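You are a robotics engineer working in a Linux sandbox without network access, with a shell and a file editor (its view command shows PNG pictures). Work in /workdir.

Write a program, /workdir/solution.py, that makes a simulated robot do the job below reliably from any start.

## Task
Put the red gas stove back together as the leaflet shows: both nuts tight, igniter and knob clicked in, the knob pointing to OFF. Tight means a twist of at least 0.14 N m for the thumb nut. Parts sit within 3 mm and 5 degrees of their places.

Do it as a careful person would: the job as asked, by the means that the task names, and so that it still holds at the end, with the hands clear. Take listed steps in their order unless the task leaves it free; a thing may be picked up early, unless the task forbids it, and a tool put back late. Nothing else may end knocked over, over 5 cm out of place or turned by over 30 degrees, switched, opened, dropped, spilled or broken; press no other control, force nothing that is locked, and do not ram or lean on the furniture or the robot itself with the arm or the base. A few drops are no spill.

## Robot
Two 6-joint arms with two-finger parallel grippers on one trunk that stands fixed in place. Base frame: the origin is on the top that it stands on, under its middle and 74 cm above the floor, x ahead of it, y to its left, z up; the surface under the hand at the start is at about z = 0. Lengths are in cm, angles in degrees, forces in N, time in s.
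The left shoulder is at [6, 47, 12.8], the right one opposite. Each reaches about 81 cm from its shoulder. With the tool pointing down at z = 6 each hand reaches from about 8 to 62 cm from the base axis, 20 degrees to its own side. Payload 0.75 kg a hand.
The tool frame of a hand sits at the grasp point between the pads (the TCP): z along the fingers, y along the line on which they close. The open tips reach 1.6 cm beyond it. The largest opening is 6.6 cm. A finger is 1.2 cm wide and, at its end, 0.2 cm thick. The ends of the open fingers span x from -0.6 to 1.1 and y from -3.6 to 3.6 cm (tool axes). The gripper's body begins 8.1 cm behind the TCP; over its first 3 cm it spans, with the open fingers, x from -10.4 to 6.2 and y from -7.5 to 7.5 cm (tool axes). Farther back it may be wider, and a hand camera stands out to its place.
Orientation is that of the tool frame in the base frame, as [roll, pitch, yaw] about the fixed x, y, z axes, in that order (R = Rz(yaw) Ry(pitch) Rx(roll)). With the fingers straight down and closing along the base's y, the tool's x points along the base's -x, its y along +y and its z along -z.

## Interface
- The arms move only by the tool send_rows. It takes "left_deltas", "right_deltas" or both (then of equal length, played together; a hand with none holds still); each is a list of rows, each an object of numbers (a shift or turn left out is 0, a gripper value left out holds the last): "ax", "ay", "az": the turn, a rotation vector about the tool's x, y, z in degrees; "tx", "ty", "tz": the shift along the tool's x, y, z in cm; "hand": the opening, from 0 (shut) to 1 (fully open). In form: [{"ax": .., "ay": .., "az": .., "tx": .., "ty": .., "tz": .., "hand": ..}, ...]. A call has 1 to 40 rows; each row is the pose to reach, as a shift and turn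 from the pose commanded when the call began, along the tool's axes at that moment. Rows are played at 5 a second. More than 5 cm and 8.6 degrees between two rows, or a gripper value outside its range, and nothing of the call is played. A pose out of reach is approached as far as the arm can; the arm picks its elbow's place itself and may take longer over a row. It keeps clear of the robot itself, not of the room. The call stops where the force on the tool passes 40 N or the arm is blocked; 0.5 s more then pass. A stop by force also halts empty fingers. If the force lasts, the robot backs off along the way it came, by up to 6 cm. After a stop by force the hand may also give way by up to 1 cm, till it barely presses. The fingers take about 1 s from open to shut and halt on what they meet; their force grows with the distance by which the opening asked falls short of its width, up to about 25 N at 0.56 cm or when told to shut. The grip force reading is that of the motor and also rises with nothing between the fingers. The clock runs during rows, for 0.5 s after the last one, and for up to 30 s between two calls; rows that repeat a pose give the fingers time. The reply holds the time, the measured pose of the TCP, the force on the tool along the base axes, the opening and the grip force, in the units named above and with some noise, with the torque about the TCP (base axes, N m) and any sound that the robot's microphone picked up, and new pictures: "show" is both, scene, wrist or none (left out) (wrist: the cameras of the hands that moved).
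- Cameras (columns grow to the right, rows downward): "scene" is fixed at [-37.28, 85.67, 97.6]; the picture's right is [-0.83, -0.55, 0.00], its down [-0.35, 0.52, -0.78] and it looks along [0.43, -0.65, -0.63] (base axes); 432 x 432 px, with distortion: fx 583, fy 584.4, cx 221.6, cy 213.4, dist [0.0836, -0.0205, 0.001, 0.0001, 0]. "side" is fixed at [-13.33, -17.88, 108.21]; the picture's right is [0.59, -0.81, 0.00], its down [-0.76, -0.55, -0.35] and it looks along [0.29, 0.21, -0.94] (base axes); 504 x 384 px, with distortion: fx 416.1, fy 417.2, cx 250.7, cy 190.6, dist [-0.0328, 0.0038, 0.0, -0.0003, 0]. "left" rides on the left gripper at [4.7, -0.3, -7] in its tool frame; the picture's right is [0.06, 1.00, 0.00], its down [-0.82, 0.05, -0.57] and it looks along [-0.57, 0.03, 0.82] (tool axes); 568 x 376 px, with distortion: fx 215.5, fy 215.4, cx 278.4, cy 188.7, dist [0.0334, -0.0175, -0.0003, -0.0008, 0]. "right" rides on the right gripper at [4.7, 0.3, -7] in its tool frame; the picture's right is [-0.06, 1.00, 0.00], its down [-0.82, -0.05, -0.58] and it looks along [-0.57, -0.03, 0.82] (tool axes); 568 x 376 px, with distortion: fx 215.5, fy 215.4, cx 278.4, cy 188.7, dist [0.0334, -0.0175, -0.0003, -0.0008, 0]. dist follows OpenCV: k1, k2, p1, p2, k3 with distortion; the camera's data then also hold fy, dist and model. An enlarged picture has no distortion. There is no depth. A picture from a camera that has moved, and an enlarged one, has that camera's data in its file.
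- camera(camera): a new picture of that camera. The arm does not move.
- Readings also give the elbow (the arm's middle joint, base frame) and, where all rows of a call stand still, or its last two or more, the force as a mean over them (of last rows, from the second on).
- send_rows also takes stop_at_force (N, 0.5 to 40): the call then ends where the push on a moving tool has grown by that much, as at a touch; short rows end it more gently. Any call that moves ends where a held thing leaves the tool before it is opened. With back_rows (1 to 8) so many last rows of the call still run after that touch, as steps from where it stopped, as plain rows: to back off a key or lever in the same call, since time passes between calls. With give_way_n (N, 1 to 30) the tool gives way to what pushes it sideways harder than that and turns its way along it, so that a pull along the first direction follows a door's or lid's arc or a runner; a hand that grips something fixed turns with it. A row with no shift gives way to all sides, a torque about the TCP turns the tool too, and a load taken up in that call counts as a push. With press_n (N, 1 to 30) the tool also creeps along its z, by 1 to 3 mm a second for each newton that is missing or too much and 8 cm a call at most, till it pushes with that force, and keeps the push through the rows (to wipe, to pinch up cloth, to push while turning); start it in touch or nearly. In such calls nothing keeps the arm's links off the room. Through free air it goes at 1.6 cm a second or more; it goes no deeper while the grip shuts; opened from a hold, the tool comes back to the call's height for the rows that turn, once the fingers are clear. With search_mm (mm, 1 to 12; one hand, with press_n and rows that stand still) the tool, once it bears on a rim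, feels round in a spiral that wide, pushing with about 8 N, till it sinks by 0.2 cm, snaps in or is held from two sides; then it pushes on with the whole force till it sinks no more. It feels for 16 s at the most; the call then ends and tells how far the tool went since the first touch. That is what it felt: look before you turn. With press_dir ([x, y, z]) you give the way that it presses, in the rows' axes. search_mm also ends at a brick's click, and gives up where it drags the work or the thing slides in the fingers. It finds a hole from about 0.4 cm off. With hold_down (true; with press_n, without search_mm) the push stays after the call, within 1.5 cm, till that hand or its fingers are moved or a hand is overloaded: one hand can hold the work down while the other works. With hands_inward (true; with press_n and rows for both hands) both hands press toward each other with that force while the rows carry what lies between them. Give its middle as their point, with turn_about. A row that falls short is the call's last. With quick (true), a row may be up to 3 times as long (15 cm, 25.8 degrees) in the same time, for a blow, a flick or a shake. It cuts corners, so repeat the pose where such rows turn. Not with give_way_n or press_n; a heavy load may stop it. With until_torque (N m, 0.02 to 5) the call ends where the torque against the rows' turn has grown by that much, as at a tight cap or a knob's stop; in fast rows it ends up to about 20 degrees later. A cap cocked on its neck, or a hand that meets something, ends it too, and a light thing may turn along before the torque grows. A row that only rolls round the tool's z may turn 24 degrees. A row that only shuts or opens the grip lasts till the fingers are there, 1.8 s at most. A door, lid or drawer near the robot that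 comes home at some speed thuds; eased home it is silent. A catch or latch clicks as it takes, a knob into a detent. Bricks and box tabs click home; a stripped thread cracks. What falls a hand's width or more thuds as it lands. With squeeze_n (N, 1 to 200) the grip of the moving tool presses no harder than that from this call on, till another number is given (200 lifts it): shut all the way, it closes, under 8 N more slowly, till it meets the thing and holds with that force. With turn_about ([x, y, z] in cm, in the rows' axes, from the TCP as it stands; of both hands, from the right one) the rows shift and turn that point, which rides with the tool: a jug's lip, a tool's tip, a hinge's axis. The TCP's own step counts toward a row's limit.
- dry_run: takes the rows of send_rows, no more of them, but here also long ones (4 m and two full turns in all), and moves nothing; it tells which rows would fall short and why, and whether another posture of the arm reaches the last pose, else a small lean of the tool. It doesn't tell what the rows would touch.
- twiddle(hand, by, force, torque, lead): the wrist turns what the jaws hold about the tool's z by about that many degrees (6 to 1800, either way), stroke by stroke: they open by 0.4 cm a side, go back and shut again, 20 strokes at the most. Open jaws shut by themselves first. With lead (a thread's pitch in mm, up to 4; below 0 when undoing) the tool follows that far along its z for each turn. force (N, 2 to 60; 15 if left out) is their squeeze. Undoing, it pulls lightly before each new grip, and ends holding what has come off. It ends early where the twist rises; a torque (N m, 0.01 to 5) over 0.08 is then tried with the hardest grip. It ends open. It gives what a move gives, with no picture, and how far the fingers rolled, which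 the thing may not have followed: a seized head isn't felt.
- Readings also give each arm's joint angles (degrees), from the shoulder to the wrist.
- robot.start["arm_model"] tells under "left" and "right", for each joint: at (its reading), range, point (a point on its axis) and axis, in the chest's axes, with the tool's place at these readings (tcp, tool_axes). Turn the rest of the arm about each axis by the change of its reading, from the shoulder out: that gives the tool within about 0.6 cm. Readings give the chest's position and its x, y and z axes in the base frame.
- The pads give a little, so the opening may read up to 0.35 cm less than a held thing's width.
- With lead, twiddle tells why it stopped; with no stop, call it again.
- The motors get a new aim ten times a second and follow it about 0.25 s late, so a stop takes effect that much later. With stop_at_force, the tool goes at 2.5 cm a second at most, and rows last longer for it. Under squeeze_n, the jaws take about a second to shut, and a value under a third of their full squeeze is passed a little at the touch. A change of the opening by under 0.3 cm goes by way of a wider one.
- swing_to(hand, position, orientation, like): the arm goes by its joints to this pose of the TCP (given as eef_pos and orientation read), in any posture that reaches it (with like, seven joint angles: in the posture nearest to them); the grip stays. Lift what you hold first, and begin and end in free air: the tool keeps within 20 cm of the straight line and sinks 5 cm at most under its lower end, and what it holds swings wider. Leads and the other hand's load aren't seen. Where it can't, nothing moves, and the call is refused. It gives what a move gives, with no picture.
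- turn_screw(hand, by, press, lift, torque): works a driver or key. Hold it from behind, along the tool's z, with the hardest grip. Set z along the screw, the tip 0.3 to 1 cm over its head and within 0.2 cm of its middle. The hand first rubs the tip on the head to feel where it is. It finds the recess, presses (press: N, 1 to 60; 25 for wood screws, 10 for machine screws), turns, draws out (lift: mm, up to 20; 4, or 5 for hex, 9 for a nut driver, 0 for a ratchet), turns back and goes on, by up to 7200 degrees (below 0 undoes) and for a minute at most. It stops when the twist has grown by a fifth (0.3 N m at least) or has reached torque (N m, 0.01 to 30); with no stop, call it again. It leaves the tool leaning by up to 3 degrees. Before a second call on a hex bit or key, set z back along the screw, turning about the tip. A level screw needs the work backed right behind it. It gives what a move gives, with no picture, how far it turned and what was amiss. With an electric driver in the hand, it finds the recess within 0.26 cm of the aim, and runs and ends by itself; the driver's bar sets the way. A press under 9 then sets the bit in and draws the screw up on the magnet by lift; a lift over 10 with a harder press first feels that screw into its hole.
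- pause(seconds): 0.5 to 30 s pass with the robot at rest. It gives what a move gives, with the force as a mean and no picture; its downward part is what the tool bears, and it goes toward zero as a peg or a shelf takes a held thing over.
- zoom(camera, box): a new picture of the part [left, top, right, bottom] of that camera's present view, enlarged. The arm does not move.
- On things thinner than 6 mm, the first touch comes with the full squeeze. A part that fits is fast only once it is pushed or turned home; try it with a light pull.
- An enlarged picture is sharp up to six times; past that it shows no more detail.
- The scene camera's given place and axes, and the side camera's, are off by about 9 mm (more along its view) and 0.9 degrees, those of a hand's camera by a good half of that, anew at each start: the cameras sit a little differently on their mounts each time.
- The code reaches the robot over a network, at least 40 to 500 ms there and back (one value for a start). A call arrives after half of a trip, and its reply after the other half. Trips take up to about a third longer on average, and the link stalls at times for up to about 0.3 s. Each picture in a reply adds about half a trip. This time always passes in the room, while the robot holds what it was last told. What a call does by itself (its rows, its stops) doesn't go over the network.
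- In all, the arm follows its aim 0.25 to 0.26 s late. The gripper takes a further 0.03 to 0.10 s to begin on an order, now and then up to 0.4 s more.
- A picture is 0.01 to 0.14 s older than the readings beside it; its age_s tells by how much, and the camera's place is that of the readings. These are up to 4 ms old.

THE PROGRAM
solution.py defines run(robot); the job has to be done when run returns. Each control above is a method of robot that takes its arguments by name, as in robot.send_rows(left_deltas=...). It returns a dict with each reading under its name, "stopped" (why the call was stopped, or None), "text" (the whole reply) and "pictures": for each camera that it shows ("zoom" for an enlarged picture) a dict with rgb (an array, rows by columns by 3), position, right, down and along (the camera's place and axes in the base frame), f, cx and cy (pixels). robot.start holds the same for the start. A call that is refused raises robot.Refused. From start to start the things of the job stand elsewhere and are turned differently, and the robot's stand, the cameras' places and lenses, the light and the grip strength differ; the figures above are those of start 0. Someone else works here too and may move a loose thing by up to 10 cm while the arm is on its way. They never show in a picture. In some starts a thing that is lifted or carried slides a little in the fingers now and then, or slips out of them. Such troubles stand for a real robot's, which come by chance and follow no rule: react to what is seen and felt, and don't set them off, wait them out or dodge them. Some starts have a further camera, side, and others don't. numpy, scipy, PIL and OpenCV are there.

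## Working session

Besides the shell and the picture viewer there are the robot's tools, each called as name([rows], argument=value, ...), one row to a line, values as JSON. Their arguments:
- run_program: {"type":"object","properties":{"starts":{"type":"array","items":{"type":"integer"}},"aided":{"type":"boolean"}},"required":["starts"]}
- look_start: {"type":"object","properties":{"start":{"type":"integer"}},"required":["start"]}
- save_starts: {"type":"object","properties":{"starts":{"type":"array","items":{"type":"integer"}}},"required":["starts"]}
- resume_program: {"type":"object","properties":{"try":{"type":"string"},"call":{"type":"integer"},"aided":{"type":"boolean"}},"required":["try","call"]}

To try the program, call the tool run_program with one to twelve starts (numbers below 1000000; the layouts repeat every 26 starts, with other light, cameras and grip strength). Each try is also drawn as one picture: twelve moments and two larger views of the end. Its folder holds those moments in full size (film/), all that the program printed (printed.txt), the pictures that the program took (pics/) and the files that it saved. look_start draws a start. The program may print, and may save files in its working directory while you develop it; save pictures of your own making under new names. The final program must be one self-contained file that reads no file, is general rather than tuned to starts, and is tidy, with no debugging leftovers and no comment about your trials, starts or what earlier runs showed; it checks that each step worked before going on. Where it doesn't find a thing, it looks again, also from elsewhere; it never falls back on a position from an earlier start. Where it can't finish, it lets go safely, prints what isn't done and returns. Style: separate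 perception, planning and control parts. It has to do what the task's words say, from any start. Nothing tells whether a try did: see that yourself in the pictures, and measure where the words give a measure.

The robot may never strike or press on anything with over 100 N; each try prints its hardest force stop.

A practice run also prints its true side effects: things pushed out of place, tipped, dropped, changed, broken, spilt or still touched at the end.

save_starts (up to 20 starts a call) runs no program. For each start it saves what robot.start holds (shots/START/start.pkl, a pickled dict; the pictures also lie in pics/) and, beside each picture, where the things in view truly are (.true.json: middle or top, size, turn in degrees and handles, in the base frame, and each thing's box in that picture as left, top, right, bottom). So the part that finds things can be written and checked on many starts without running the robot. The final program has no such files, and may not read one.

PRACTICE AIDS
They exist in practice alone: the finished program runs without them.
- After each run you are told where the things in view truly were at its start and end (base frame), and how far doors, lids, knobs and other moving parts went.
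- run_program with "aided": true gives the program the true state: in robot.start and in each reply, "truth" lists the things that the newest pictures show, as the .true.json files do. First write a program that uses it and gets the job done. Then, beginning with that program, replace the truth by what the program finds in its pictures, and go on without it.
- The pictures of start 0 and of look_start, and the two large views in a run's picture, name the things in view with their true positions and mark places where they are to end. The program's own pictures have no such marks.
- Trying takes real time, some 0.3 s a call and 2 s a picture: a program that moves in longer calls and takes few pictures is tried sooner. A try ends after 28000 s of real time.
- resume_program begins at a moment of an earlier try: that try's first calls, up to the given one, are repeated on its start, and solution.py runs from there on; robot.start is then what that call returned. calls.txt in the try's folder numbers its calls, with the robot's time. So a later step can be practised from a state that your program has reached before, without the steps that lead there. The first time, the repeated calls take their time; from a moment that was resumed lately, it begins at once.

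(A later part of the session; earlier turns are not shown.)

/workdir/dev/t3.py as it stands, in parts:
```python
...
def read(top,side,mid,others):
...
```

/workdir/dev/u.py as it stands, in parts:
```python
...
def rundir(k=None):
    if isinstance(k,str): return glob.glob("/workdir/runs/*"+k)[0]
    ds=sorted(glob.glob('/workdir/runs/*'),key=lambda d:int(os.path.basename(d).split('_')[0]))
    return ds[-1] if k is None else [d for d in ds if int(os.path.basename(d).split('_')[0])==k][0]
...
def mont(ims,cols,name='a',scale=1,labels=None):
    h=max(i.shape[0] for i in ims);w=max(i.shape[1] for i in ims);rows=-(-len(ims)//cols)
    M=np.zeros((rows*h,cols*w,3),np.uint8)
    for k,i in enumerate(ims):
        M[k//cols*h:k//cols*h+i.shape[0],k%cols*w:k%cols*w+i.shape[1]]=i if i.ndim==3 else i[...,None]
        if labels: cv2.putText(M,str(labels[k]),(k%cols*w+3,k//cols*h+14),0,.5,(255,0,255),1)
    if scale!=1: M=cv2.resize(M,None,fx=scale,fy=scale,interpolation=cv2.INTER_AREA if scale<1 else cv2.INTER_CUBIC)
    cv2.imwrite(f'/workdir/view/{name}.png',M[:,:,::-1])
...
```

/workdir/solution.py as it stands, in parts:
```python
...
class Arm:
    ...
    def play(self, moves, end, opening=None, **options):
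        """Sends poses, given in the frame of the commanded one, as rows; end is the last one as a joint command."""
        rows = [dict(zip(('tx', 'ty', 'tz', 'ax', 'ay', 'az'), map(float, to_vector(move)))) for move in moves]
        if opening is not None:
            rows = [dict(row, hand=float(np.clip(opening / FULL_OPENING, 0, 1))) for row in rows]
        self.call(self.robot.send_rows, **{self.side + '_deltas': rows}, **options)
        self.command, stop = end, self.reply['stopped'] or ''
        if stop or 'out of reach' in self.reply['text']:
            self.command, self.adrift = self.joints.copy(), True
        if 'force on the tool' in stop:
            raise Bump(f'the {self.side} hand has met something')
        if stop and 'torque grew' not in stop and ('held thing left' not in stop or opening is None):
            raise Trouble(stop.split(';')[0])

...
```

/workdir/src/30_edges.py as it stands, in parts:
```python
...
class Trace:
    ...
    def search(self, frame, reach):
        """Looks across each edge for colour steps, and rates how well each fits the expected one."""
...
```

run_program(starts=[256,257,258,259,260,261,262,263,264,265,271,272], aided=false)

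```text
start 256: the program ran to its end; ended at 1485 s after 691 calls; force stops 0; side effects: none; picture: runs/029_start256/film.png
truly, at the start (base frame, cm): red stove case middle [38.2, -6.4, 4.3], turned -83.0 degrees; burner body middle [18.9, 15.1, 2.4], turned -7.0 degrees; drip plate middle [35.6, 28.6, 1.0], turned -82.0 degrees; flame ring middle [18.6, 33.6, 0.9], turned 14.0 degrees; burner cap middle [12.5, -3.1, 0.8], turned -118.0 degrees; pan prong middle [45.9, -32.4, 3.4], turned -169.0 degrees; pan prong middle [46.7, -36.4, 3.4], turned -169.0 degrees; pan prong middle [47.4, -40.3, 3.4], turned -169.0 degrees; pan prong middle [48.2, -44.2, 3.4], turned -169.0 degrees; igniter middle [33.0, -44.4, 3.6], turned -91.0 degrees; stove knob middle [19.8, -14.8, 1.4], turned 21.0 degrees; thumb nut middle [20.1, -30.9, 0.8], turned 100.0 degrees; thumb nut middle [23.3, -40.5, 0.8], turned 55.0 degrees; parts board middle [33.0, -38.4, 1.0], turned -91.0 degrees; prong rack middle [46.1, -38.5, 1.2], turned -79.0 degrees
truly, at the end (base frame, cm): red stove case middle [37.8, -6.4, 4.3], turned -82.0 degrees; burner body middle [37.3, -1.8, 5.0], turned -82.0 degrees; drip plate middle [37.3, -1.6, 7.0], turned -82.0 degrees; flame ring middle [37.3, -1.7, 7.6], turned 36.0 degrees; burner cap middle [37.2, -1.7, 8.6], turned -141.0 degrees; pan prong middle [32.4, -8.0, 8.5], turned -127.0 degrees; pan prong middle [43.7, -6.4, 8.5], turned -37.0 degrees; pan prong middle [30.9, 3.2, 8.5], turned 143.0 degrees; pan prong middle [42.1, 4.8, 8.5], turned 53.0 degrees; igniter middle [37.7, -5.7, 5.7], turned -66.0 degrees; stove knob middle [32.1, -17.4, 8.0], turned -82.0 degrees; thumb nut middle [42.9, -0.9, 3.7], turned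 -89.0 degrees; thumb nut middle [31.4, -2.6, 3.7], turned -91.0 degrees; parts board middle [33.0, -38.4, 1.0], turned -91.0 degrees; prong rack middle [46.3, -38.5, 1.2], turned -80.0 degrees
Trying again: the pan prong does not go into its place.
The stove is put together.

start 257: the program ran to its end; ended at 422 s after 155 calls; force stops 0; side effects: none; picture: runs/029_start257/film.png
truly, at the start (base frame, cm): red stove case middle [36.6, 11.8, 4.3], turned -91.0 degrees; burner body middle [30.0, 53.7, 2.4], turned -157.0 degrees; drip plate middle [48.8, 42.7, 1.0], turned 74.0 degrees; flame ring middle [28.5, 34.4, 0.9], turned -91.0 degrees; burner cap middle [15.9, -0.7, 0.8], turned 161.0 degrees; pan prong middle [44.6, -8.8, 3.4], turned 177.0 degrees; pan prong middle [44.4, -12.8, 3.4], turned 177.0 degrees; pan prong middle [44.2, -16.8, 3.4], turned 177.0 degrees; pan prong middle [44.0, -20.8, 3.4], turned 177.0 degrees; igniter middle [27.1, -20.8, 3.6], turned -102.0 degrees; stove knob middle [14.2, -11.0, 1.4], turned -27.0 degrees; thumb nut middle [47.1, -33.2, 0.8], turned 52.0 degrees; thumb nut middle [24.0, -29.5, 0.8], turned 133.0 degrees; parts board middle [28.4, -14.9, 1.0], turned -102.0 degrees; prong rack middle [43.3, -14.7, 1.2], turned -93.0 degrees; leaflet middle [61.4, 7.6, 13.3], turned -86.0 degrees
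truly, at the end (base frame, cm): red stove case middle [36.7, 11.9, 4.3], turned -91.0 degrees; burner body middle [30.0, 53.7, 2.4], turned -157.0 degrees; drip plate middle [48.8, 42.7, 1.0], turned 74.0 degrees; flame ring middle [28.5, 34.4, 0.9], turned -91.0 degrees; burner cap middle [15.9, -0.7, 0.8], turned 161.0 degrees; pan prong middle [44.6, -8.8, 3.4], turned 177.0 degrees; pan prong middle [44.4, -12.8, 3.4], turned 177.0 degrees; pan prong middle [44.2, -16.8, 3.4], turned 177.0 degrees; pan prong middle [44.0, -20.8, 3.4], turned 177.0 degrees; igniter middle [38.7, -22.9, 0.6], turned -10.0 degrees; stove knob middle [14.2, -11.0, 1.4], turned -27.0 degrees; thumb nut middle [47.1, -33.2, 0.8], turned 52.0 degrees; thumb nut middle [24.0, -29.5, 0.8], turned 133.0 degrees; parts board middle [26.9, -16.6, 1.0], turned -104.0 degrees
Trying again: the igniter does not lie in the hand as it should.
Trying again: the igniter does not lie in the hand as it should.
Trying again: no way to move the igniter.
Trying again: no way to move the igniter.
Trying again: no way to move the igniter.
Trying again: no way to move the igniter.
Giving up: the igniter could not be fitted. Not fitted: igniter, burner body, first nut, second nut, drip plate, flame ring, burner cap, first prong, second prong, third prong, fourth prong, knob.

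start 258: the program ran to its end; ended at 1428 s after 577 calls; force stops 0; side effects: none; picture: runs/029_start258/film.png
truly, at the start (base frame, cm): red stove case middle [36.7, 6.1, 4.3], turned -86.0 degrees; burner body middle [8.0, 30.4, 2.4], turned -138.0 degrees; drip plate middle [38.2, 42.5, 1.0], turned -97.0 degrees; flame ring middle [19.5, 56.5, 0.9], turned -163.0 degrees; burner cap middle [24.7, -26.5, 0.8], turned 90.0 degrees; pan prong middle [49.5, -15.9, 3.4], turned 178.0 degrees; pan prong middle [49.4, -19.9, 3.4], turned 178.0 degrees; pan prong middle [49.3, -23.9, 3.4], turned 178.0 degrees; pan prong middle [49.2, -27.9, 3.4], turned 178.0 degrees; igniter middle [32.8, -28.1, 3.6], turned -94.0 degrees; stove knob middle [19.3, -10.0, 1.4], turned 36.0 degrees; thumb nut middle [8.7, -23.7, 0.8], turned -32.0 degrees; thumb nut middle [20.9, 1.3, 0.8], turned -67.0 degrees; parts board middle [33.3, -22.2, 1.0], turned -94.0 degrees; prong rack middle [48.3, -21.8, 1.2], turned -92.0 degrees; leaflet middle [60.9, 13.0, 13.3], turned -91.0 degrees
truly, at the end (base frame, cm): red stove case middle [37.7, 5.7, 4.3], turned -89.0 degrees; burner body middle [37.7, 10.4, 5.0], turned -89.0 degrees; drip plate middle [37.5, 10.2, 7.0], turned -179.0 degrees; flame ring middle [37.6, 10.4, 7.6], turned 91.0 degrees; burner cap middle [37.6, 10.4, 8.6], turned 74.0 degrees; pan prong middle [31.9, 4.5, 8.5], turned -134.0 degrees; pan prong middle [43.3, 4.6, 8.5], turned -44.0 degrees; pan prong middle [31.8, 15.8, 8.5], turned 136.0 degrees; pan prong middle [43.1, 16.0, 8.5], turned 46.0 degrees; igniter middle [37.7, 6.4, 5.7], turned -74.0 degrees; stove knob middle [30.7, -4.5, 8.0], turned -88.0 degrees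; thumb nut middle [31.9, 10.3, 3.7], turned -95.0 degrees; thumb nut middle [43.5, 10.5, 3.7], turned 173.0 degrees; parts board middle [33.3, -22.1, 1.0], turned -94.0 degrees; prong rack middle [48.2, -22.3, 1.2], turned -91.0 degrees
The stove is put together.

start 259: the program ran to its end; ended at 1549 s after 623 calls; force stops 0; side effects: none; picture: runs/029_start259/film.png
truly, at the start (base frame, cm): red stove case middle [37.6, 7.6, 4.3], turned 98.0 degrees; burner body middle [14.5, 1.6, 2.4], turned 161.0 degrees; drip plate middle [34.6, 39.0, 1.0], turned -73.0 degrees; flame ring middle [21.5, 60.3, 0.9], turned -101.0 degrees; burner cap middle [11.8, -14.4, 0.8], turned -26.0 degrees; pan prong middle [43.1, -18.6, 3.4], turned -154.0 degrees; pan prong middle [44.9, -22.2, 3.4], turned -154.0 degrees; pan prong middle [46.6, -25.8, 3.4], turned -154.0 degrees; pan prong middle [48.4, -29.4, 3.4], turned -154.0 degrees; igniter middle [30.0, -26.4, 3.6], turned -78.0 degrees; stove knob middle [13.0, -31.4, 1.4], turned -146.0 degrees; thumb nut middle [24.1, -19.4, 1.0], turned -77.0 degrees; thumb nut middle [20.1, -25.9, 0.8], turned 91.0 degrees; parts board middle [28.7, -20.5, 1.0], turned -78.0 degrees; prong rack middle [44.8, -24.4, 1.2], turned -64.0 degrees; leaflet middle [62.5, 10.1, 13.3], turned -90.0 degrees
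truly, at the end (base frame, cm): red stove case middle [37.3, 7.5, 4.3], turned 98.0 degrees; burner body middle [37.9, 2.8, 5.0], turned 98.0 degrees; drip plate middle [37.8, 2.9, 7.0], turned -82.0 degrees; flame ring middle [37.8, 2.7, 7.6], turned 171.0 degrees; burner cap middle [37.8, 2.7, 8.6], turned 12.0 degrees; pan prong middle [33.0, -3.5, 8.5], turned -127.0 degrees; pan prong middle [44.2, -2.0, 8.5], turned -37.0 degrees; pan prong middle [31.4, 7.7, 8.5], turned 143.0 degrees; pan prong middle [42.6, 9.3, 8.5], turned 52.0 degrees; igniter middle [37.4, 6.8, 5.7], turned -70.0 degrees; stove knob middle [43.0, 18.5, 8.0], turned 98.0 degrees; thumb nut middle [43.7, 3.6, 3.7], turned -6.0 degrees; prong rack middle [45.1, -24.5, 1.2], turned -63.0 degrees; parts board middle [28.7, -20.5, 1.0], turned -79.0 degrees
The stove is put together.

start 260: the program ran to its end; ended at 1036 s after 498 calls; force stops 0; side effects: none; picture: runs/029_start260/film.png
truly, at the start (base frame, cm): red stove case middle [22.0, -0.4, 4.3], turned 176.0 degrees; burner body middle [11.7, 21.5, 2.4], turned 101.0 degrees; drip plate middle [34.3, 23.7, 1.0], turned 83.0 degrees; flame ring middle [17.6, 37.9, 0.9], turned -160.0 degrees; burner cap middle [37.5, -43.3, 0.8], turned 95.0 degrees; pan prong middle [36.4, -24.3, 3.4], turned -180.0 degrees; pan prong middle [36.4, -28.3, 3.4], turned -180.0 degrees; pan prong middle [36.4, -32.3, 3.4], turned -180.0 degrees; pan prong middle [36.4, -36.3, 3.4], turned -180.0 degrees; igniter middle [25.3, -30.9, 3.6], turned -91.0 degrees; stove knob middle [18.5, -21.3, 1.4], turned 19.0 degrees; thumb nut middle [22.4, -38.0, 0.8], turned 147.0 degrees; thumb nut middle [5.1, -19.1,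 0.8], turned -2.0 degrees; prong rack middle [35.4, -30.3, 1.2], turned -90.0 degrees; parts board middle [25.4, -24.9, 1.0], turned -91.0 degrees; leaflet middle [57.6, 0.4, 13.3], turned -90.0 degrees
truly, at the end (base frame, cm): red stove case middle [22.0, -1.1, 4.3], turned 173.0 degrees; burner body middle [26.6, -1.6, 5.0], turned 173.0 degrees; drip plate middle [26.6, -1.7, 7.0], turned 83.0 degrees; flame ring middle [26.6, -1.7, 7.6], turned 163.0 degrees; burner cap middle [26.6, -1.6, 8.6], turned 162.0 degrees; pan prong middle [20.3, -6.7, 8.5], turned -142.0 degrees; pan prong middle [31.5, -8.0, 8.5], turned -52.0 degrees; pan prong middle [21.6, 4.6, 8.5], turned 128.0 degrees; pan prong middle [32.9, 3.2, 8.5], turned 38.0 degrees; igniter middle [22.7, -1.1, 5.7], turned -66.0 degrees; stove knob middle [12.9, 7.3, 8.0], turned 173.0 degrees; thumb nut middle [27.4, 4.1, 3.7], turned -11.0 degrees; thumb nut middle [26.0, -7.4, 3.7], turned -146.0 degrees; prong rack middle [35.4, -30.4, 1.2], turned -90.0 degrees; parts board middle [25.4, -24.9, 1.0], turned -91.0 degrees
The stove is put together.

start 261: the program ran to its end; ended at 1103 s after 453 calls; force stops 0; side effects: none; picture: runs/029_start261/film.png
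truly, at the start (base frame, cm): red stove case middle [28.8, -10.8, 4.3], turned 85.0 degrees; burner body middle [9.3, 9.2, 2.4], turned -3.0 degrees; drip plate middle [36.4, 22.9, 1.0], turned 106.0 degrees; flame ring middle [10.4, 25.4, 0.9], turned 143.0 degrees; burner cap middle [23.3, -46.8, 0.8], turned -157.0 degrees; pan prong middle [43.2, -32.2, 3.4], turned 174.0 degrees; pan prong middle [42.8, -36.2, 3.4], turned 174.0 degrees; pan prong middle [42.3, -40.1, 3.4], turned 174.0 degrees; pan prong middle [41.9, -44.1, 3.4], turned 174.0 degrees; igniter middle [32.0, -48.1, 3.6], turned -92.0 degrees; stove knob middle [19.4, -56.5, 1.4], turned -155.0 degrees; thumb nut middle [49.4, -21.2, 0.8], turned 175.0 degrees; thumb nut middle [51.8, -36.9, 0.8], turned -47.0 degrees; parts board middle [32.3, -42.1, 1.0], turned -92.0 degrees; prong rack middle [41.6, -38.0, 1.2], turned -96.0 degrees
truly, at the end (base frame, cm): red stove case middle [29.1, -10.8, 4.3], turned 86.0 degrees; burner body middle [28.9, -15.5, 5.0], turned 87.0 degrees; drip plate middle [28.9, -15.5, 7.0], turned 87.0 degrees; flame ring middle [28.8, -15.4, 7.6], turned -129.0 degrees; burner cap middle [28.9, -15.5, 8.6], turned -114.0 degrees; pan prong middle [22.9, -20.8, 8.5], turned -138.0 degrees; pan prong middle [34.3, -21.4, 8.5], turned -48.0 degrees; pan prong middle [23.5, -9.6, 8.5], turned 132.0 degrees; pan prong middle [34.8, -10.1, 8.5], turned 42.0 degrees; igniter middle [29.1, -11.5, 5.7], turned -34.0 degrees; stove knob middle [36.9, -1.1, 8.0], turned 87.0 degrees; thumb nut middle [34.6, -15.8, 3.7], turned -61.0 degrees; thumb nut middle [23.0, -15.1, 3.7], turned 139.0 degrees; parts board middle [32.3, -42.1, 1.0], turned -92.0 degrees; prong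 rack middle [41.5, -38.1, 1.2], turned -96.0 degrees
The stove is put together.

start 262: the program ran to its end; ended at 1446 s after 569 calls; force stops 0; side effects: none; picture: runs/029_start262/film.png
truly, at the start (base frame, cm): red stove case middle [36.8, -1.6, 4.3], turned -78.0 degrees; burner body middle [10.4, 27.4, 2.4], turned -77.0 degrees; drip plate middle [40.5, 36.2, 1.0], turned -5.0 degrees; flame ring middle [20.1, 46.1, 0.9], turned 134.0 degrees; burner cap middle [15.2, -5.6, 0.8], turned 80.0 degrees; pan prong middle [42.0, -28.7, 3.4], turned -163.0 degrees; pan prong middle [43.2, -32.5, 3.4], turned -163.0 degrees; pan prong middle [44.4, -36.4, 3.4], turned -163.0 degrees; pan prong middle [45.6, -40.2, 3.4], turned -163.0 degrees; igniter middle [27.2, -34.9, 3.6], turned -96.0 degrees; stove knob middle [12.6, -34.0, 1.4], turned 49.0 degrees; thumb nut middle [11.2, -22.0, 0.8], turned 152.0 degrees; thumb nut middle [17.0, -17.2, 0.8], turned -149.0 degrees; parts board middle [27.8, -28.9, 1.0], turned -96.0 degrees; prong rack middle [42.9, -34.8, 1.2], turned -73.0 degrees; leaflet middle [62.9, 0.0, 13.3], turned -90.0 degrees
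truly, at the end (base frame, cm): red stove case middle [37.2, -1.7, 4.3], turned -79.0 degrees; burner body middle [36.3, 2.8, 5.0], turned -79.0 degrees; drip plate middle [36.2, 2.9, 7.0], turned -79.0 degrees; flame ring middle [36.2, 2.8, 7.6], turned 24.0 degrees; burner cap middle [36.3, 2.8, 8.6], turned 105.0 degrees; pan prong middle [31.8, -3.8, 8.5], turned -124.0 degrees; pan prong middle [42.8, -1.6, 8.5], turned -34.0 degrees; pan prong middle [29.5, 7.3, 8.5], turned 146.0 degrees; pan prong middle [40.7, 9.5, 8.5], turned 56.0 degrees; igniter middle [37.0, -1.0, 5.7], turned -64.0 degrees; stove knob middle [32.0, -13.0, 8.0], turned -79.0 degrees; thumb nut middle [30.6, 1.8, 3.7], turned -46.0 degrees; thumb nut middle [42.0, 4.0, 3.7], turned 160.0 degrees; prong rack middle [43.0, -34.7, 1.2], turned -73.0 degrees; parts board middle [27.9, -28.9, 1.0], turned -96.0 degrees
The stove is put together.

start 263: the program ran to its end; ended at 1089 s after 464 calls; force stops 0; side effects: none; picture: runs/029_start263/film.png
truly, at the start (base frame, cm): red stove case middle [35.2, 2.0, 4.3], turned 81.0 degrees; burner body middle [3.6, 15.1, 2.4], turned 172.0 degrees; drip plate middle [36.6, 34.6, 1.0], turned -148.0 degrees; flame ring middle [7.1, 30.1, 0.9], turned 61.0 degrees; burner cap middle [15.0, -20.9, 0.8], turned 176.0 degrees; pan prong middle [43.9, -29.7, 3.4], turned 164.0 degrees; pan prong middle [42.8, -33.6, 3.4], turned 164.0 degrees; pan prong middle [41.8, -37.4, 3.4], turned 164.0 degrees; pan prong middle [40.7, -41.3, 3.4], turned 164.0 degrees; igniter middle [30.4, -38.4, 3.6], turned -70.0 degrees; stove knob middle [17.6, -36.0, 1.4], turned -82.0 degrees; thumb nut middle [25.4, -20.7,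 0.8], turned -166.0 degrees; thumb nut middle [34.9, -19.8, 0.8], turned -92.0 degrees; parts board middle [28.3, -32.8, 1.0], turned -70.0 degrees; prong rack middle [41.3, -35.2, 1.2], turned -106.0 degrees; leaflet middle [60.5, -3.9, 13.3], turned -89.0 degrees
truly, at the end (base frame, cm): red stove case middle [35.2, 1.9, 4.3], turned 81.0 degrees; burner body middle [34.5, -2.8, 5.0], turned -99.0 degrees; drip plate middle [34.5, -2.8, 7.0], turned 172.0 degrees; flame ring middle [34.6, -2.9, 7.6], turned -143.0 degrees; burner cap middle [34.5, -2.9, 8.6], turned 153.0 degrees; pan prong middle [28.1, -7.6, 8.5], turned -143.0 degrees; pan prong middle [39.3, -9.2, 8.5], turned -53.0 degrees; pan prong middle [29.7, 3.6, 8.5], turned 126.0 degrees; pan prong middle [41.0, 2.0, 8.5], turned 37.0 degrees; igniter middle [35.1, 1.2, 5.7], turned -39.0 degrees; stove knob middle [43.9, 10.8, 8.0], turned 81.0 degrees; thumb nut middle [40.2, -3.7, 3.7], turned -16.0 degrees; thumb nut middle [28.8, -1.9, 3.7], turned 77.0 degrees; parts board middle [28.4, -32.9, 1.0], turned -69.0 degrees; prong rack middle [41.3, -35.5, 1.2], turned -105.0 degrees
The stove is put together.

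start 264: the program ran to its end; ended at 1352 s after 559 calls; force stops 0; side effects: none; picture: runs/029_start264/film.png
truly, at the start (base frame, cm): red stove case middle [36.7, 8.6, 4.3], turned -86.0 degrees; burner body middle [21.4, 35.1, 2.4], turned -70.0 degrees; drip plate middle [43.0, 39.9, 1.0], turned 160.0 degrees; flame ring middle [24.7, 55.0, 0.9], turned -73.0 degrees; burner cap middle [17.8, -14.5, 0.8], turned -92.0 degrees; pan prong middle [43.6, -16.5, 3.4], turned 179.0 degrees; pan prong middle [43.6, -20.5, 3.4], turned 179.0 degrees; pan prong middle [43.6, -24.5, 3.4], turned 179.0 degrees; pan prong middle [43.5, -28.5, 3.4], turned 179.0 degrees; igniter middle [27.3, -24.6, 3.6], turned -103.0 degrees; stove knob middle [15.6, -27.6, 1.4], turned 158.0 degrees; thumb nut middle [30.6, -30.2, 0.8], turned -154.0 degrees; thumb nut middle [20.8, 0.1, 0.8], turned -165.0 degrees; parts board middle [28.6, -18.8, 1.0], turned -103.0 degrees; prong rack middle [42.6, -22.5, 1.2], turned -91.0 degrees; leaflet middle [61.9, 4.3, 13.3], turned -90.0 degrees
truly, at the end (base frame, cm): red stove case middle [37.2, 8.4, 4.3], turned -87.0 degrees; burner body middle [36.9, 13.0, 5.0], turned -87.0 degrees; drip plate middle [36.9, 12.9, 7.0], turned 93.0 degrees; flame ring middle [37.0, 13.0, 7.6], turned -147.0 degrees; burner cap middle [37.0, 12.9, 8.6], turned -56.0 degrees; pan prong middle [31.5, 6.9, 8.5], turned -131.0 degrees; pan prong middle [42.8, 7.6, 8.4], turned -42.0 degrees; pan prong middle [30.9, 18.3, 8.5], turned 138.0 degrees; pan prong middle [42.2, 18.9, 8.5], turned 48.0 degrees; igniter middle [37.1, 9.1, 5.7], turned -132.0 degrees; stove knob middle [30.6, -2.1, 8.0], turned -86.0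 degrees; thumb nut middle [31.1, 12.7, 3.7], turned -161.0 degrees; thumb nut middle [42.7, 13.4, 3.7], turned 142.0 degrees; prong rack middle [42.9, -21.9, 1.2], turned -91.0 degrees; parts board middle [28.7, -18.8, 1.0], turned -103.0 degrees
The stove is put together.

start 265: the program ran to its end; ended at 1256 s after 548 calls; force stops 0; side effects: none; picture: runs/029_start265/film.png
truly, at the start (base frame, cm): red stove case middle [22.6, 13.0, 4.3], turned -91.0 degrees; burner body middle [-7.5, 18.4, 2.4], turned 170.0 degrees; drip plate middle [38.9, 44.2, 1.0], turned -93.0 degrees; flame ring middle [4.4, 32.6, 0.9], turned -63.0 degrees; burner cap middle [13.1, -27.8, 0.8], turned 6.0 degrees; pan prong middle [41.8, -15.3, 3.4], turned 170.0 degrees; pan prong middle [41.1, -19.2, 3.4], turned 170.0 degrees; pan prong middle [40.4, -23.2, 3.4], turned 170.0 degrees; pan prong middle [39.6, -27.1, 3.4], turned 170.0 degrees; igniter middle [20.5, -24.1, 3.6], turned -90.0 degrees; stove knob middle [20.3, -34.5, 1.4], turned -136.0 degrees; thumb nut middle [31.0, -7.2, 0.8], turned -17.0 degrees; thumb nut middle [14.8, -8.1, 0.8], turned -165.0 degrees; leaflet middle [52.9, 10.0, 13.3], turned -90.0 degrees; prong rack middle [39.7, -21.0, 1.2], turned -100.0 degrees; parts board middle [20.6, -18.1, 1.0], turned -90.0 degrees
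truly, at the end (base frame, cm): red stove case middle [23.2, 12.0, 4.3], turned -94.0 degrees; burner body middle [23.4, 16.7, 5.0], turned -94.0 degrees; drip plate middle [23.5, 16.6, 7.0], turned 176.0 degrees; flame ring middle [23.4, 16.7, 7.6], turned -35.0 degrees; burner cap middle [23.5, 16.7, 8.6], turned 92.0 degrees; pan prong middle [17.5, 11.3, 8.5], turned -139.0 degrees; pan prong middle [28.8, 10.5, 8.5], turned -49.0 degrees; pan prong middle [18.2, 22.6, 8.5], turned 131.0 degrees; pan prong middle [29.5, 21.8, 8.5], turned 41.0 degrees; igniter middle [23.2, 12.7, 5.7], turned -74.0 degrees; stove knob middle [15.3, 2.4, 8.0], turned -93.0 degrees; thumb nut middle [17.7, 17.1, 3.7], turned 149.0 degrees; thumb nut middle [29.3, 16.4, 3.7], turned 99.0 degrees; prong rack middle [39.7, -21.0, 1.2], turned -101.0 degrees; parts board middle [20.6, -18.0, 1.0], turned -90.0 degrees
The stove is put together.

start 271: the program ran to its end; ended at 1136 s after 507 calls; force stops 0; side effects: none; picture: runs/029_start271/film.png
truly, at the start (base frame, cm): red stove case middle [27.2, -7.2, 4.3], turned 3.0 degrees; burner body middle [16.4, 14.4, 2.4], turned -137.0 degrees; drip plate middle [42.6, 27.4, 1.0], turned -2.0 degrees; flame ring middle [12.1, 31.1, 0.9], turned 80.0 degrees; burner cap middle [33.6, -25.5, 0.8], turned -67.0 degrees; pan prong middle [43.6, -30.8, 3.4], turned -172.0 degrees; pan prong middle [44.1, -34.7, 3.4], turned -172.0 degrees; pan prong middle [44.6, -38.7, 3.4], turned -172.0 degrees; pan prong middle [45.2, -42.7, 3.4], turned -172.0 degrees; igniter middle [20.9, -35.7, 3.6], turned -98.0 degrees; stove knob middle [30.8, -41.3, 1.4], turned 178.0 degrees; thumb nut middle [26.5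, -28.1, 1.0], turned -93.0 degrees; thumb nut middle [36.1, -50.8, 0.8], turned 110.0 degrees; prong rack middle [43.4, -36.9, 1.2], turned -82.0 degrees; parts board middle [21.8, -29.8, 1.0], turned -98.0 degrees
truly, at the end (base frame, cm): red stove case middle [27.1, -7.1, 4.3], turned 2.0 degrees; burner body middle [22.4, -7.3, 5.0], turned -178.0 degrees; drip plate middle [22.4, -7.3, 7.0], turned -88.0 degrees; flame ring middle [22.5, -7.3, 7.6], turned -174.0 degrees; burner cap middle [22.5, -7.4, 8.6], turned -37.0 degrees; pan prong middle [16.9, -13.1, 8.5], turned -133.0 degrees; pan prong middle [28.2, -12.9, 8.5], turned -43.0 degrees; pan prong middle [16.6, -1.8, 8.5], turned 136.0 degrees; pan prong middle [27.9, -1.5, 8.5], turned 46.0 degrees; igniter middle [26.4, -7.1, 5.7], turned -73.0 degrees; stove knob middle [37.4, -14.0, 8.0], turned 2.0 degrees; thumb nut middle [22.6, -13.0, 3.7], turned 45.0 degrees; thumb nut middle [22.2, -1.4, 3.7], turned 79.0 degrees; prong rack middle [43.6, -37.0, 1.2], turned -83.0 degrees; parts board middle [21.7, -29.9, 1.0], turned -99.0 degrees
The stove is put together.

start 272: the program ran to its end; ended at 1066 s after 460 calls; force stops 0; side effects: none; picture: runs/029_start272/film.png
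truly, at the start (base frame, cm): red stove case middle [38.9, -7.3, 4.3], turned -95.0 degrees; burner body middle [18.9, 14.4, 2.4], turned 4.0 degrees; drip plate middle [41.7, 26.5, 1.0], turned -89.0 degrees; flame ring middle [24.4, 40.5, 0.9], turned -171.0 degrees; burner cap middle [12.5, -5.9, 0.8], turned -12.0 degrees; pan prong middle [46.0, -27.0, 3.4], turned -173.0 degrees; pan prong middle [46.5, -31.0, 3.4], turned -173.0 degrees; pan prong middle [46.9, -35.0, 3.4], turned -173.0 degrees; pan prong middle [47.4, -38.9, 3.4], turned -173.0 degrees; igniter middle [30.2, -45.0, 3.6], turned -90.0 degrees; stove knob middle [22.2, -19.6, 1.4], turned -143.0 degrees; thumb nut middle [12.7, -22.6, 0.8], turned 127.0 degrees; thumb nut middle [29.6, -31.2, 1.4], turned -149.0 degrees; parts board middle [30.2, -39.0, 1.0], turned -90.0 degrees; prong rack middle [45.7, -33.1, 1.2], turned -83.0 degrees
truly, at the end (base frame, cm): red stove case middle [39.0, -7.4, 4.3], turned -96.0 degrees; burner body middle [39.5, -2.7, 5.0], turned 84.0 degrees; drip plate middle [39.4, -2.6, 7.0], turned 175.0 degrees; flame ring middle [39.5, -2.7, 7.6], turned 174.0 degrees; burner cap middle [39.4, -2.7, 8.6], turned -47.0 degrees; pan prong middle [33.3, -7.7, 8.5], turned -140.0 degrees; pan prong middle [44.5, -8.7, 8.5], turned -50.0 degrees; pan prong middle [34.3, 3.6, 8.5], turned 130.0 degrees; pan prong middle [45.6, 2.5, 8.5], turned 40.0 degrees; igniter middle [39.1, -6.7, 5.7], turned -36.0 degrees; stove knob middle [30.8, -16.8, 8.0], turned -95.0 degrees; thumb nut middle [33.7, -2.2, 3.7], turned -81.0 degrees; thumb nut middle [45.2, -3.3, 3.7], turned 45.0 degrees; parts board middle [30.2, -39.0, 1.0], turned -90.0 degrees; prong rack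 middle [46.0, -33.0, 1.2], turned -83.0 degrees
The stove is put together.
```

```bash
cd /workdir; cp solution.py good_029.py; ls runs/029_start257; ls runs/029_start257/pics | grep png | tr '\n' ' '; echo; sed -n 20,100p runs/029_start257/calls.txt | tr '\n' ';' | sed 's/send_rows/sr/g'
```

```text
calls.txt
film
film.png
pics
printed.txt
solution.py
000_left.png 000_right.png 000_scene.png 000_side.png 003_left.png 005_left.png 006_left.png 007_left.png 009_right.png 010_right.png 011_right.png 013_right.png 016_left.png 017_left.png 019_left.png 021_left.png 025_right.png 027_right.png 028_right.png 030_right.png 034_left.png 035_left.png 037_left.png 039_left.png 043_right.png 045_right.png 046_right.png 048_right.png 049_right.png 054_zoom.png 058_right.png 060_right.png 061_zoom.png 062_right.png 063_zoom.png 076_right.png 077_zoom.png 080_right.png 081_right.png 083_zoom.png 085_right.png 086_zoom.png 087_right.png 088_zoom.png 100_right.png 101_zoom.png 112_right.png 113_zoom.png 125_right.png 126_zoom.png 136_right.png 137_zoom.png 152_right.png 153_zoom.png 163_right.png 164_zoom.png 165_right.png 166_zoom.png 167_right.png 168_right.png 170_right.png 171_right.png 172_right.png 173_right.png 176_right.png 177_right.png 178_right.png 181_right.png 182_right.png 183_right.png 185_right.png 186_right.png 188_right.png 
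20 59.5 s sr;21 63.1 s sr;22 75.9 s sr;23 76.7 s swing_to;24 79.5 s sr;25 83.1 s sr;26 88.4 s sr;27 92.1 s sr;28 95.7 s sr;29 96.7 s swing_to;30 101.3 s sr;31 104.9 s sr;32 110.3 s sr;33 114.0 s sr;34 148.8 s sr;35 151.4 s sr;36 152.8 s sr;37 154.2 s sr;38 154.3 s zoom;39 155.8 s sr;40 158.6 s sr;41 168.0 s sr;42 169.0 s sr;43 170.4 s zoom;44 172.8 s sr;45 173.7 s zoom;46 175.2 s sr;47 176.6 s sr;48 177.9 s sr;49 180.3 s sr;50 182.1 s sr;51 183.8 s sr;52 185.7 s sr;53 187.5 s sr;54 189.5 s sr;55 190.6 s sr;56 193.3 s sr;57 194.2 s zoom;58 197.9 s sr;59 207.7 s sr;60 208.7 s sr;61 208.8 s zoom;62 211.7 s sr;63 213.6 s sr;64 213.8 s zoom;65 217.2 s sr;66 217.4 s zoom;67 220.1 s sr;68 221.5 s sr;69 222.9 s sr;70 224.3 s sr;71 226.5 s sr;72 228.3 s sr;73 230.0 s sr;74 231.8 s sr;75 233.0 s sr;76 234.2 s sr;77 234.3 s zoom;78 236.2 s sr;79 237.6 s sr;80 239.0 s sr;81 240.4 s sr;82 242.6 s sr;83 244.3 s sr;84 246.1 s sr;85 247.9 s sr;86 249.1 s sr;87 250.2 s sr;88 250.4 s zoom;89 253.4 s sr;90 254.8 s sr;91 256.2 s sr;92 257.6 s sr;93 259.8 s sr;94 261.6 s sr;95 263.3 s sr;96 264.9 s sr;97 266.7 s sr;98 267.9 s sr;99 269.4 s sr;100 269.6 s zoom;
```

View /workdir/runs/029_start257/film.png

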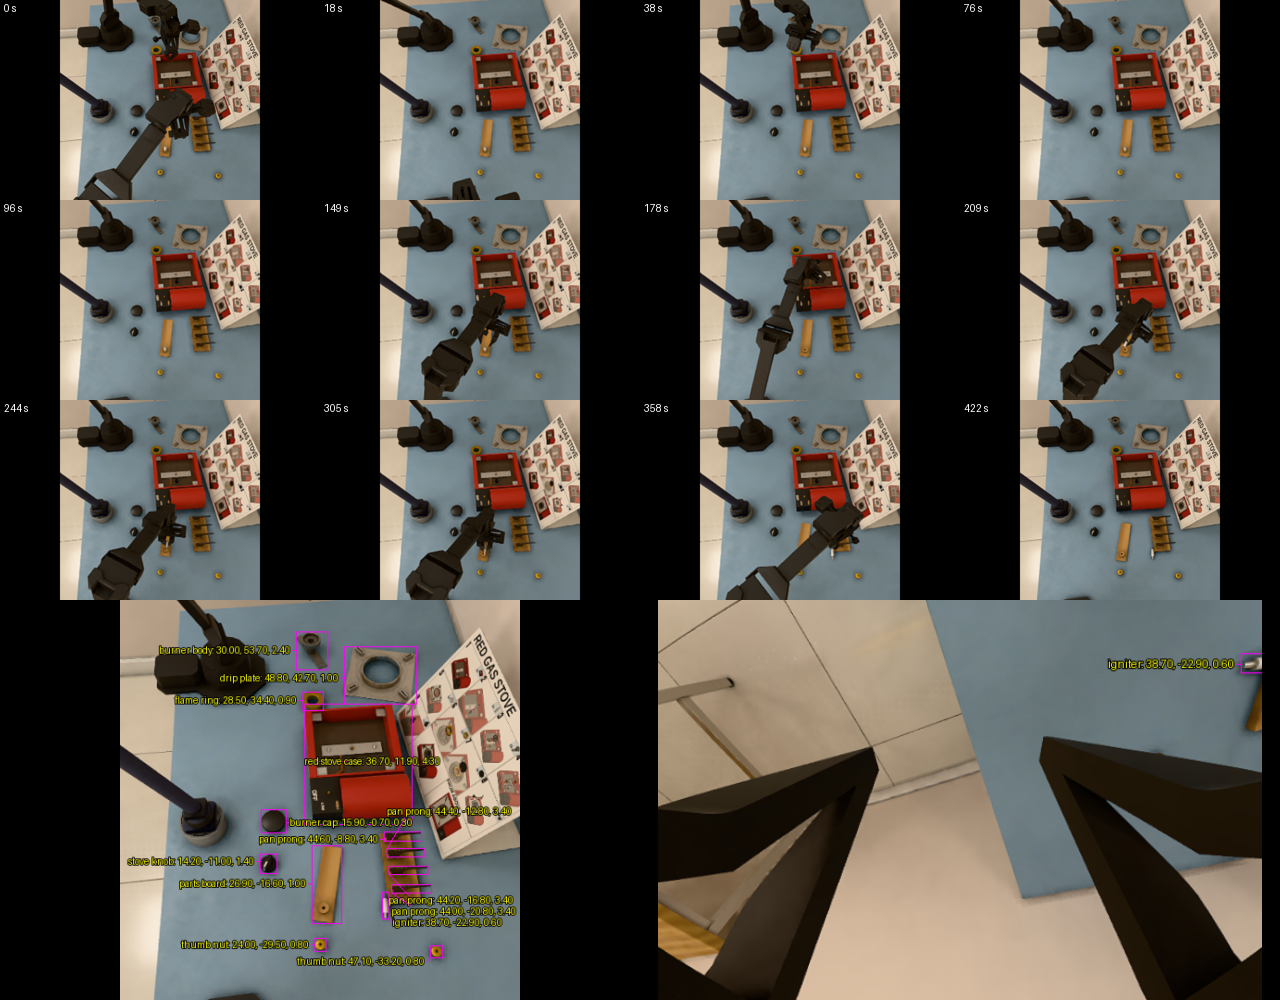

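```bash
cd /workdir/dev; cat > pp.py <<'E'
from u import *
d=rundir(sys.argv[1]);ims=[];lab=[]
for n in sys.argv[2:]:
    f=glob.glob(d+'/pics/%03d_*.png'%int(n))[0];ims.append(cv2.resize(cv2.imread(f)[:,:,::-1],(426,282),interpolation=cv2.INTER_AREA));lab.append(n)
mont(ims,4,labels=lab)
E
python3 pp.py 029_start257 54 61 63 77 83 86 88 101 113 126 137 153 164 166 167 171
```

```text
(no output)
```

View /workdir/view/a.png

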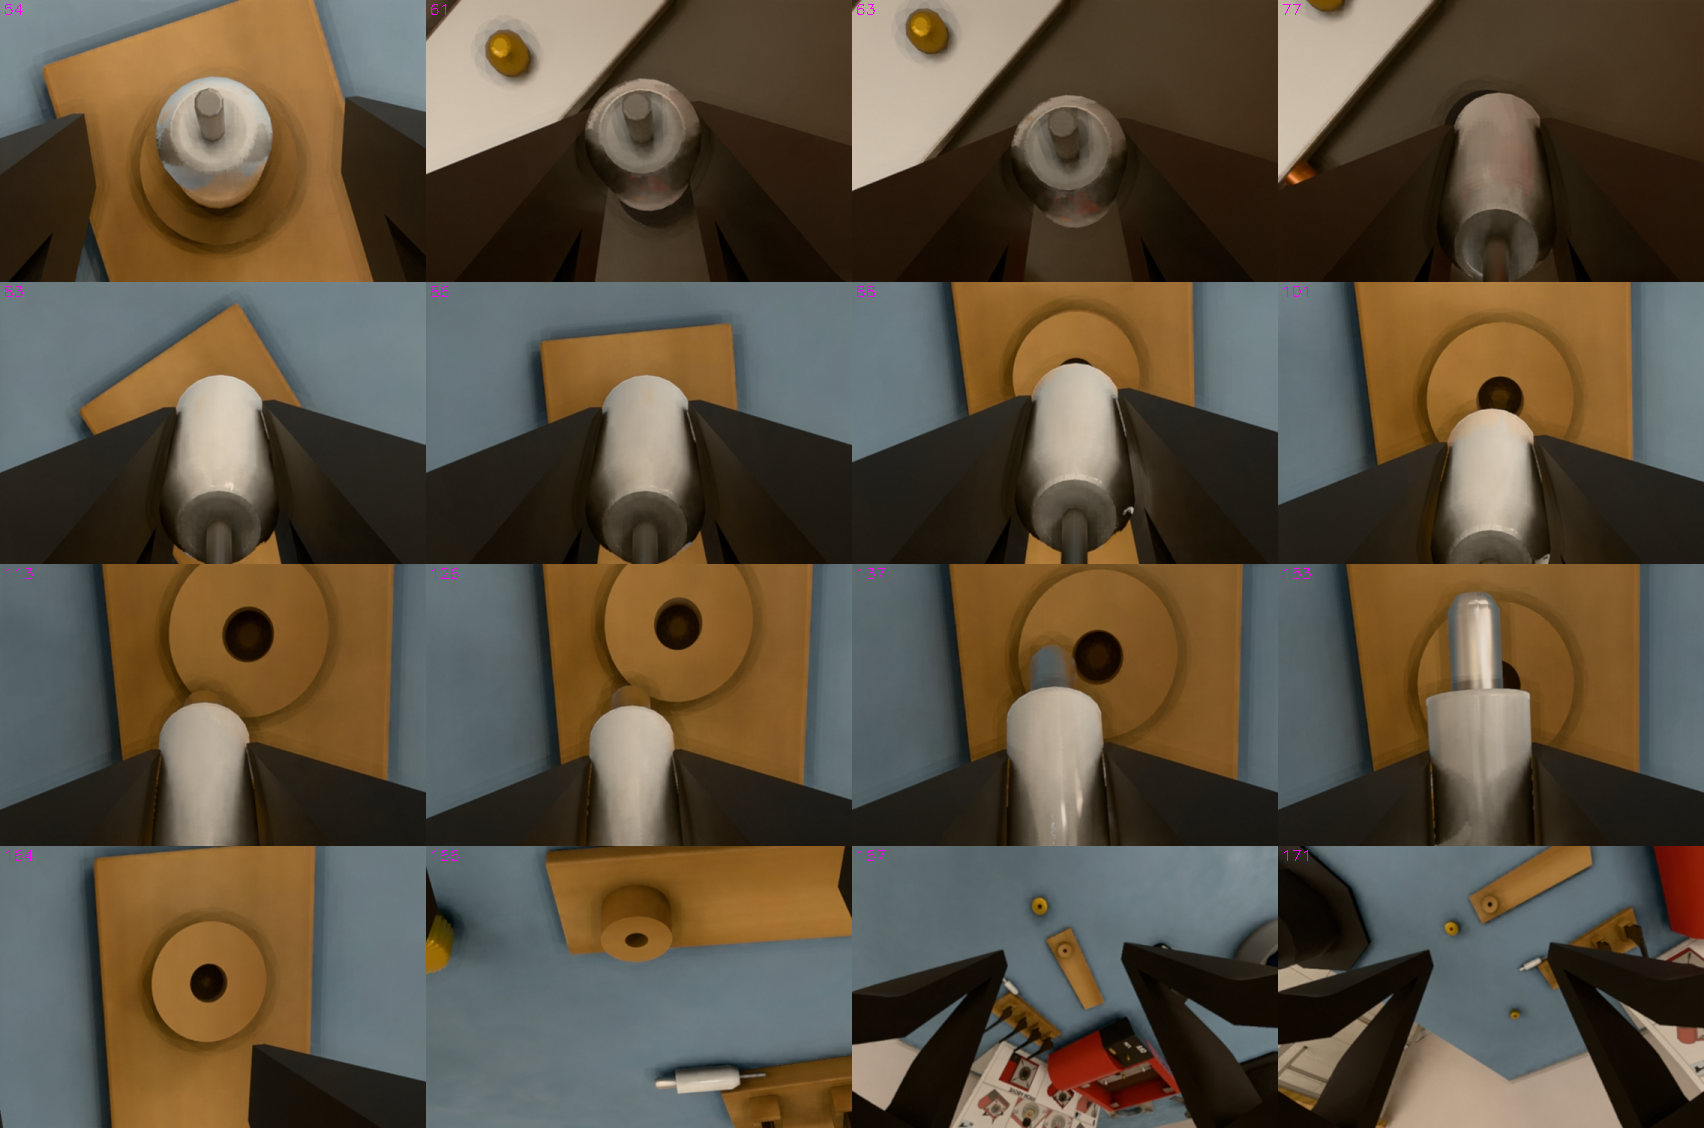

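```bash
cd /workdir; python3 - <<'E'
import glob,re
out=[]
for f in sorted(glob.glob('runs/02[2-8]_*/dev.txt')):
    L=open(f).read().split('release igniter True')[0].splitlines();k=[i for i,l in enumerate(L) if 'reach_for igniter' in l]
    if not k: continue
    L=L[k[0]:];m=re.search(r'igniter (\w+) lean (\d+) cost (\S+)',L[0])
    ev=[re.search(r'(land|sink) (\[.*?\])',l) for l in L];held=[re.search(r'held igniter \w+ \[.*\|\S+ (\S+)',l) for l in L]
    sup=[re.search(r'fit \d+ igniter +(\S+)/',l) for l in L]
    out.append((int(m[2]),f[5:17],m[1][0],m[3],' '.join(e[1][0]+e[2] for e in ev if e)[:130],'pitch',' '.join(h[1] for h in held if h)[:30],'sup',' '.join(h[1][1:] for h in sup if h)[:30]))
for o in sorted(out):
    if o[0]>=16 or o[4].count('l[')>1: print(*o)
print(len(out))
E
```

```text
16 022_start181 r 1.5 l[-0.02 0.00 -0.11] s[-0.01 0.04 0.01] pitch -0.1 -0.5 sup .62 .74 .67 .66
16 024_start213 r 2.2 l[-0.04 -0.06 -0.77] s[-0.04 -0.06 -0.07] pitch -0.1 -0.4 sup .69 .72 .62 .68
16 026_start232 r 1.5 l[-0.04 -0.03 0.21] s[-0.04 -0.02 -0.00] pitch -0.1 -0.1 sup .64 .72 .53 .65
16 026_start233 r 1.5 l[-0.03 -0.06 0.32] s[-0.08 -0.09 0.08] pitch -0.3 -0.2 sup .59 .68 .64 .70
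16 027_start239 r 2.2 l[-0.02 -0.03 -0.55] s[-0.02 -0.03 0.01] pitch -0.5 -0.5 sup .64 .68 .61 .58
24 024_start212 r 3.1 l[-0.01 -0.03 0.07] s[-0.00 -0.01 0.00] pitch 0.3 -0.3 sup .57 .72 .62 .75
24 026_start224 r 3.5 l[0.00 -0.02 -0.44] s[0.03 0.02 0.03] pitch -0.5 -0.3 sup .74 .80 .63 .61
24 027_start238 r 3.1 l[0.01 -0.00 -0.00] s[0.01 -0.02 -0.04] pitch 0.3 -0.5 sup .61 .76 .60 .76
24 028_start250 r 3.5 l[-0.02 -0.00 -0.09] s[-0.02 0.00 0.02] pitch 0.5 -1.0 sup .64 .70 .66 .63
32 026_start231 r 8.1 l[0.00 -0.02 0.28] s[0.03 0.00 0.90] pitch -0.3 0.0 sup .82 .57 .59 .67
50
```

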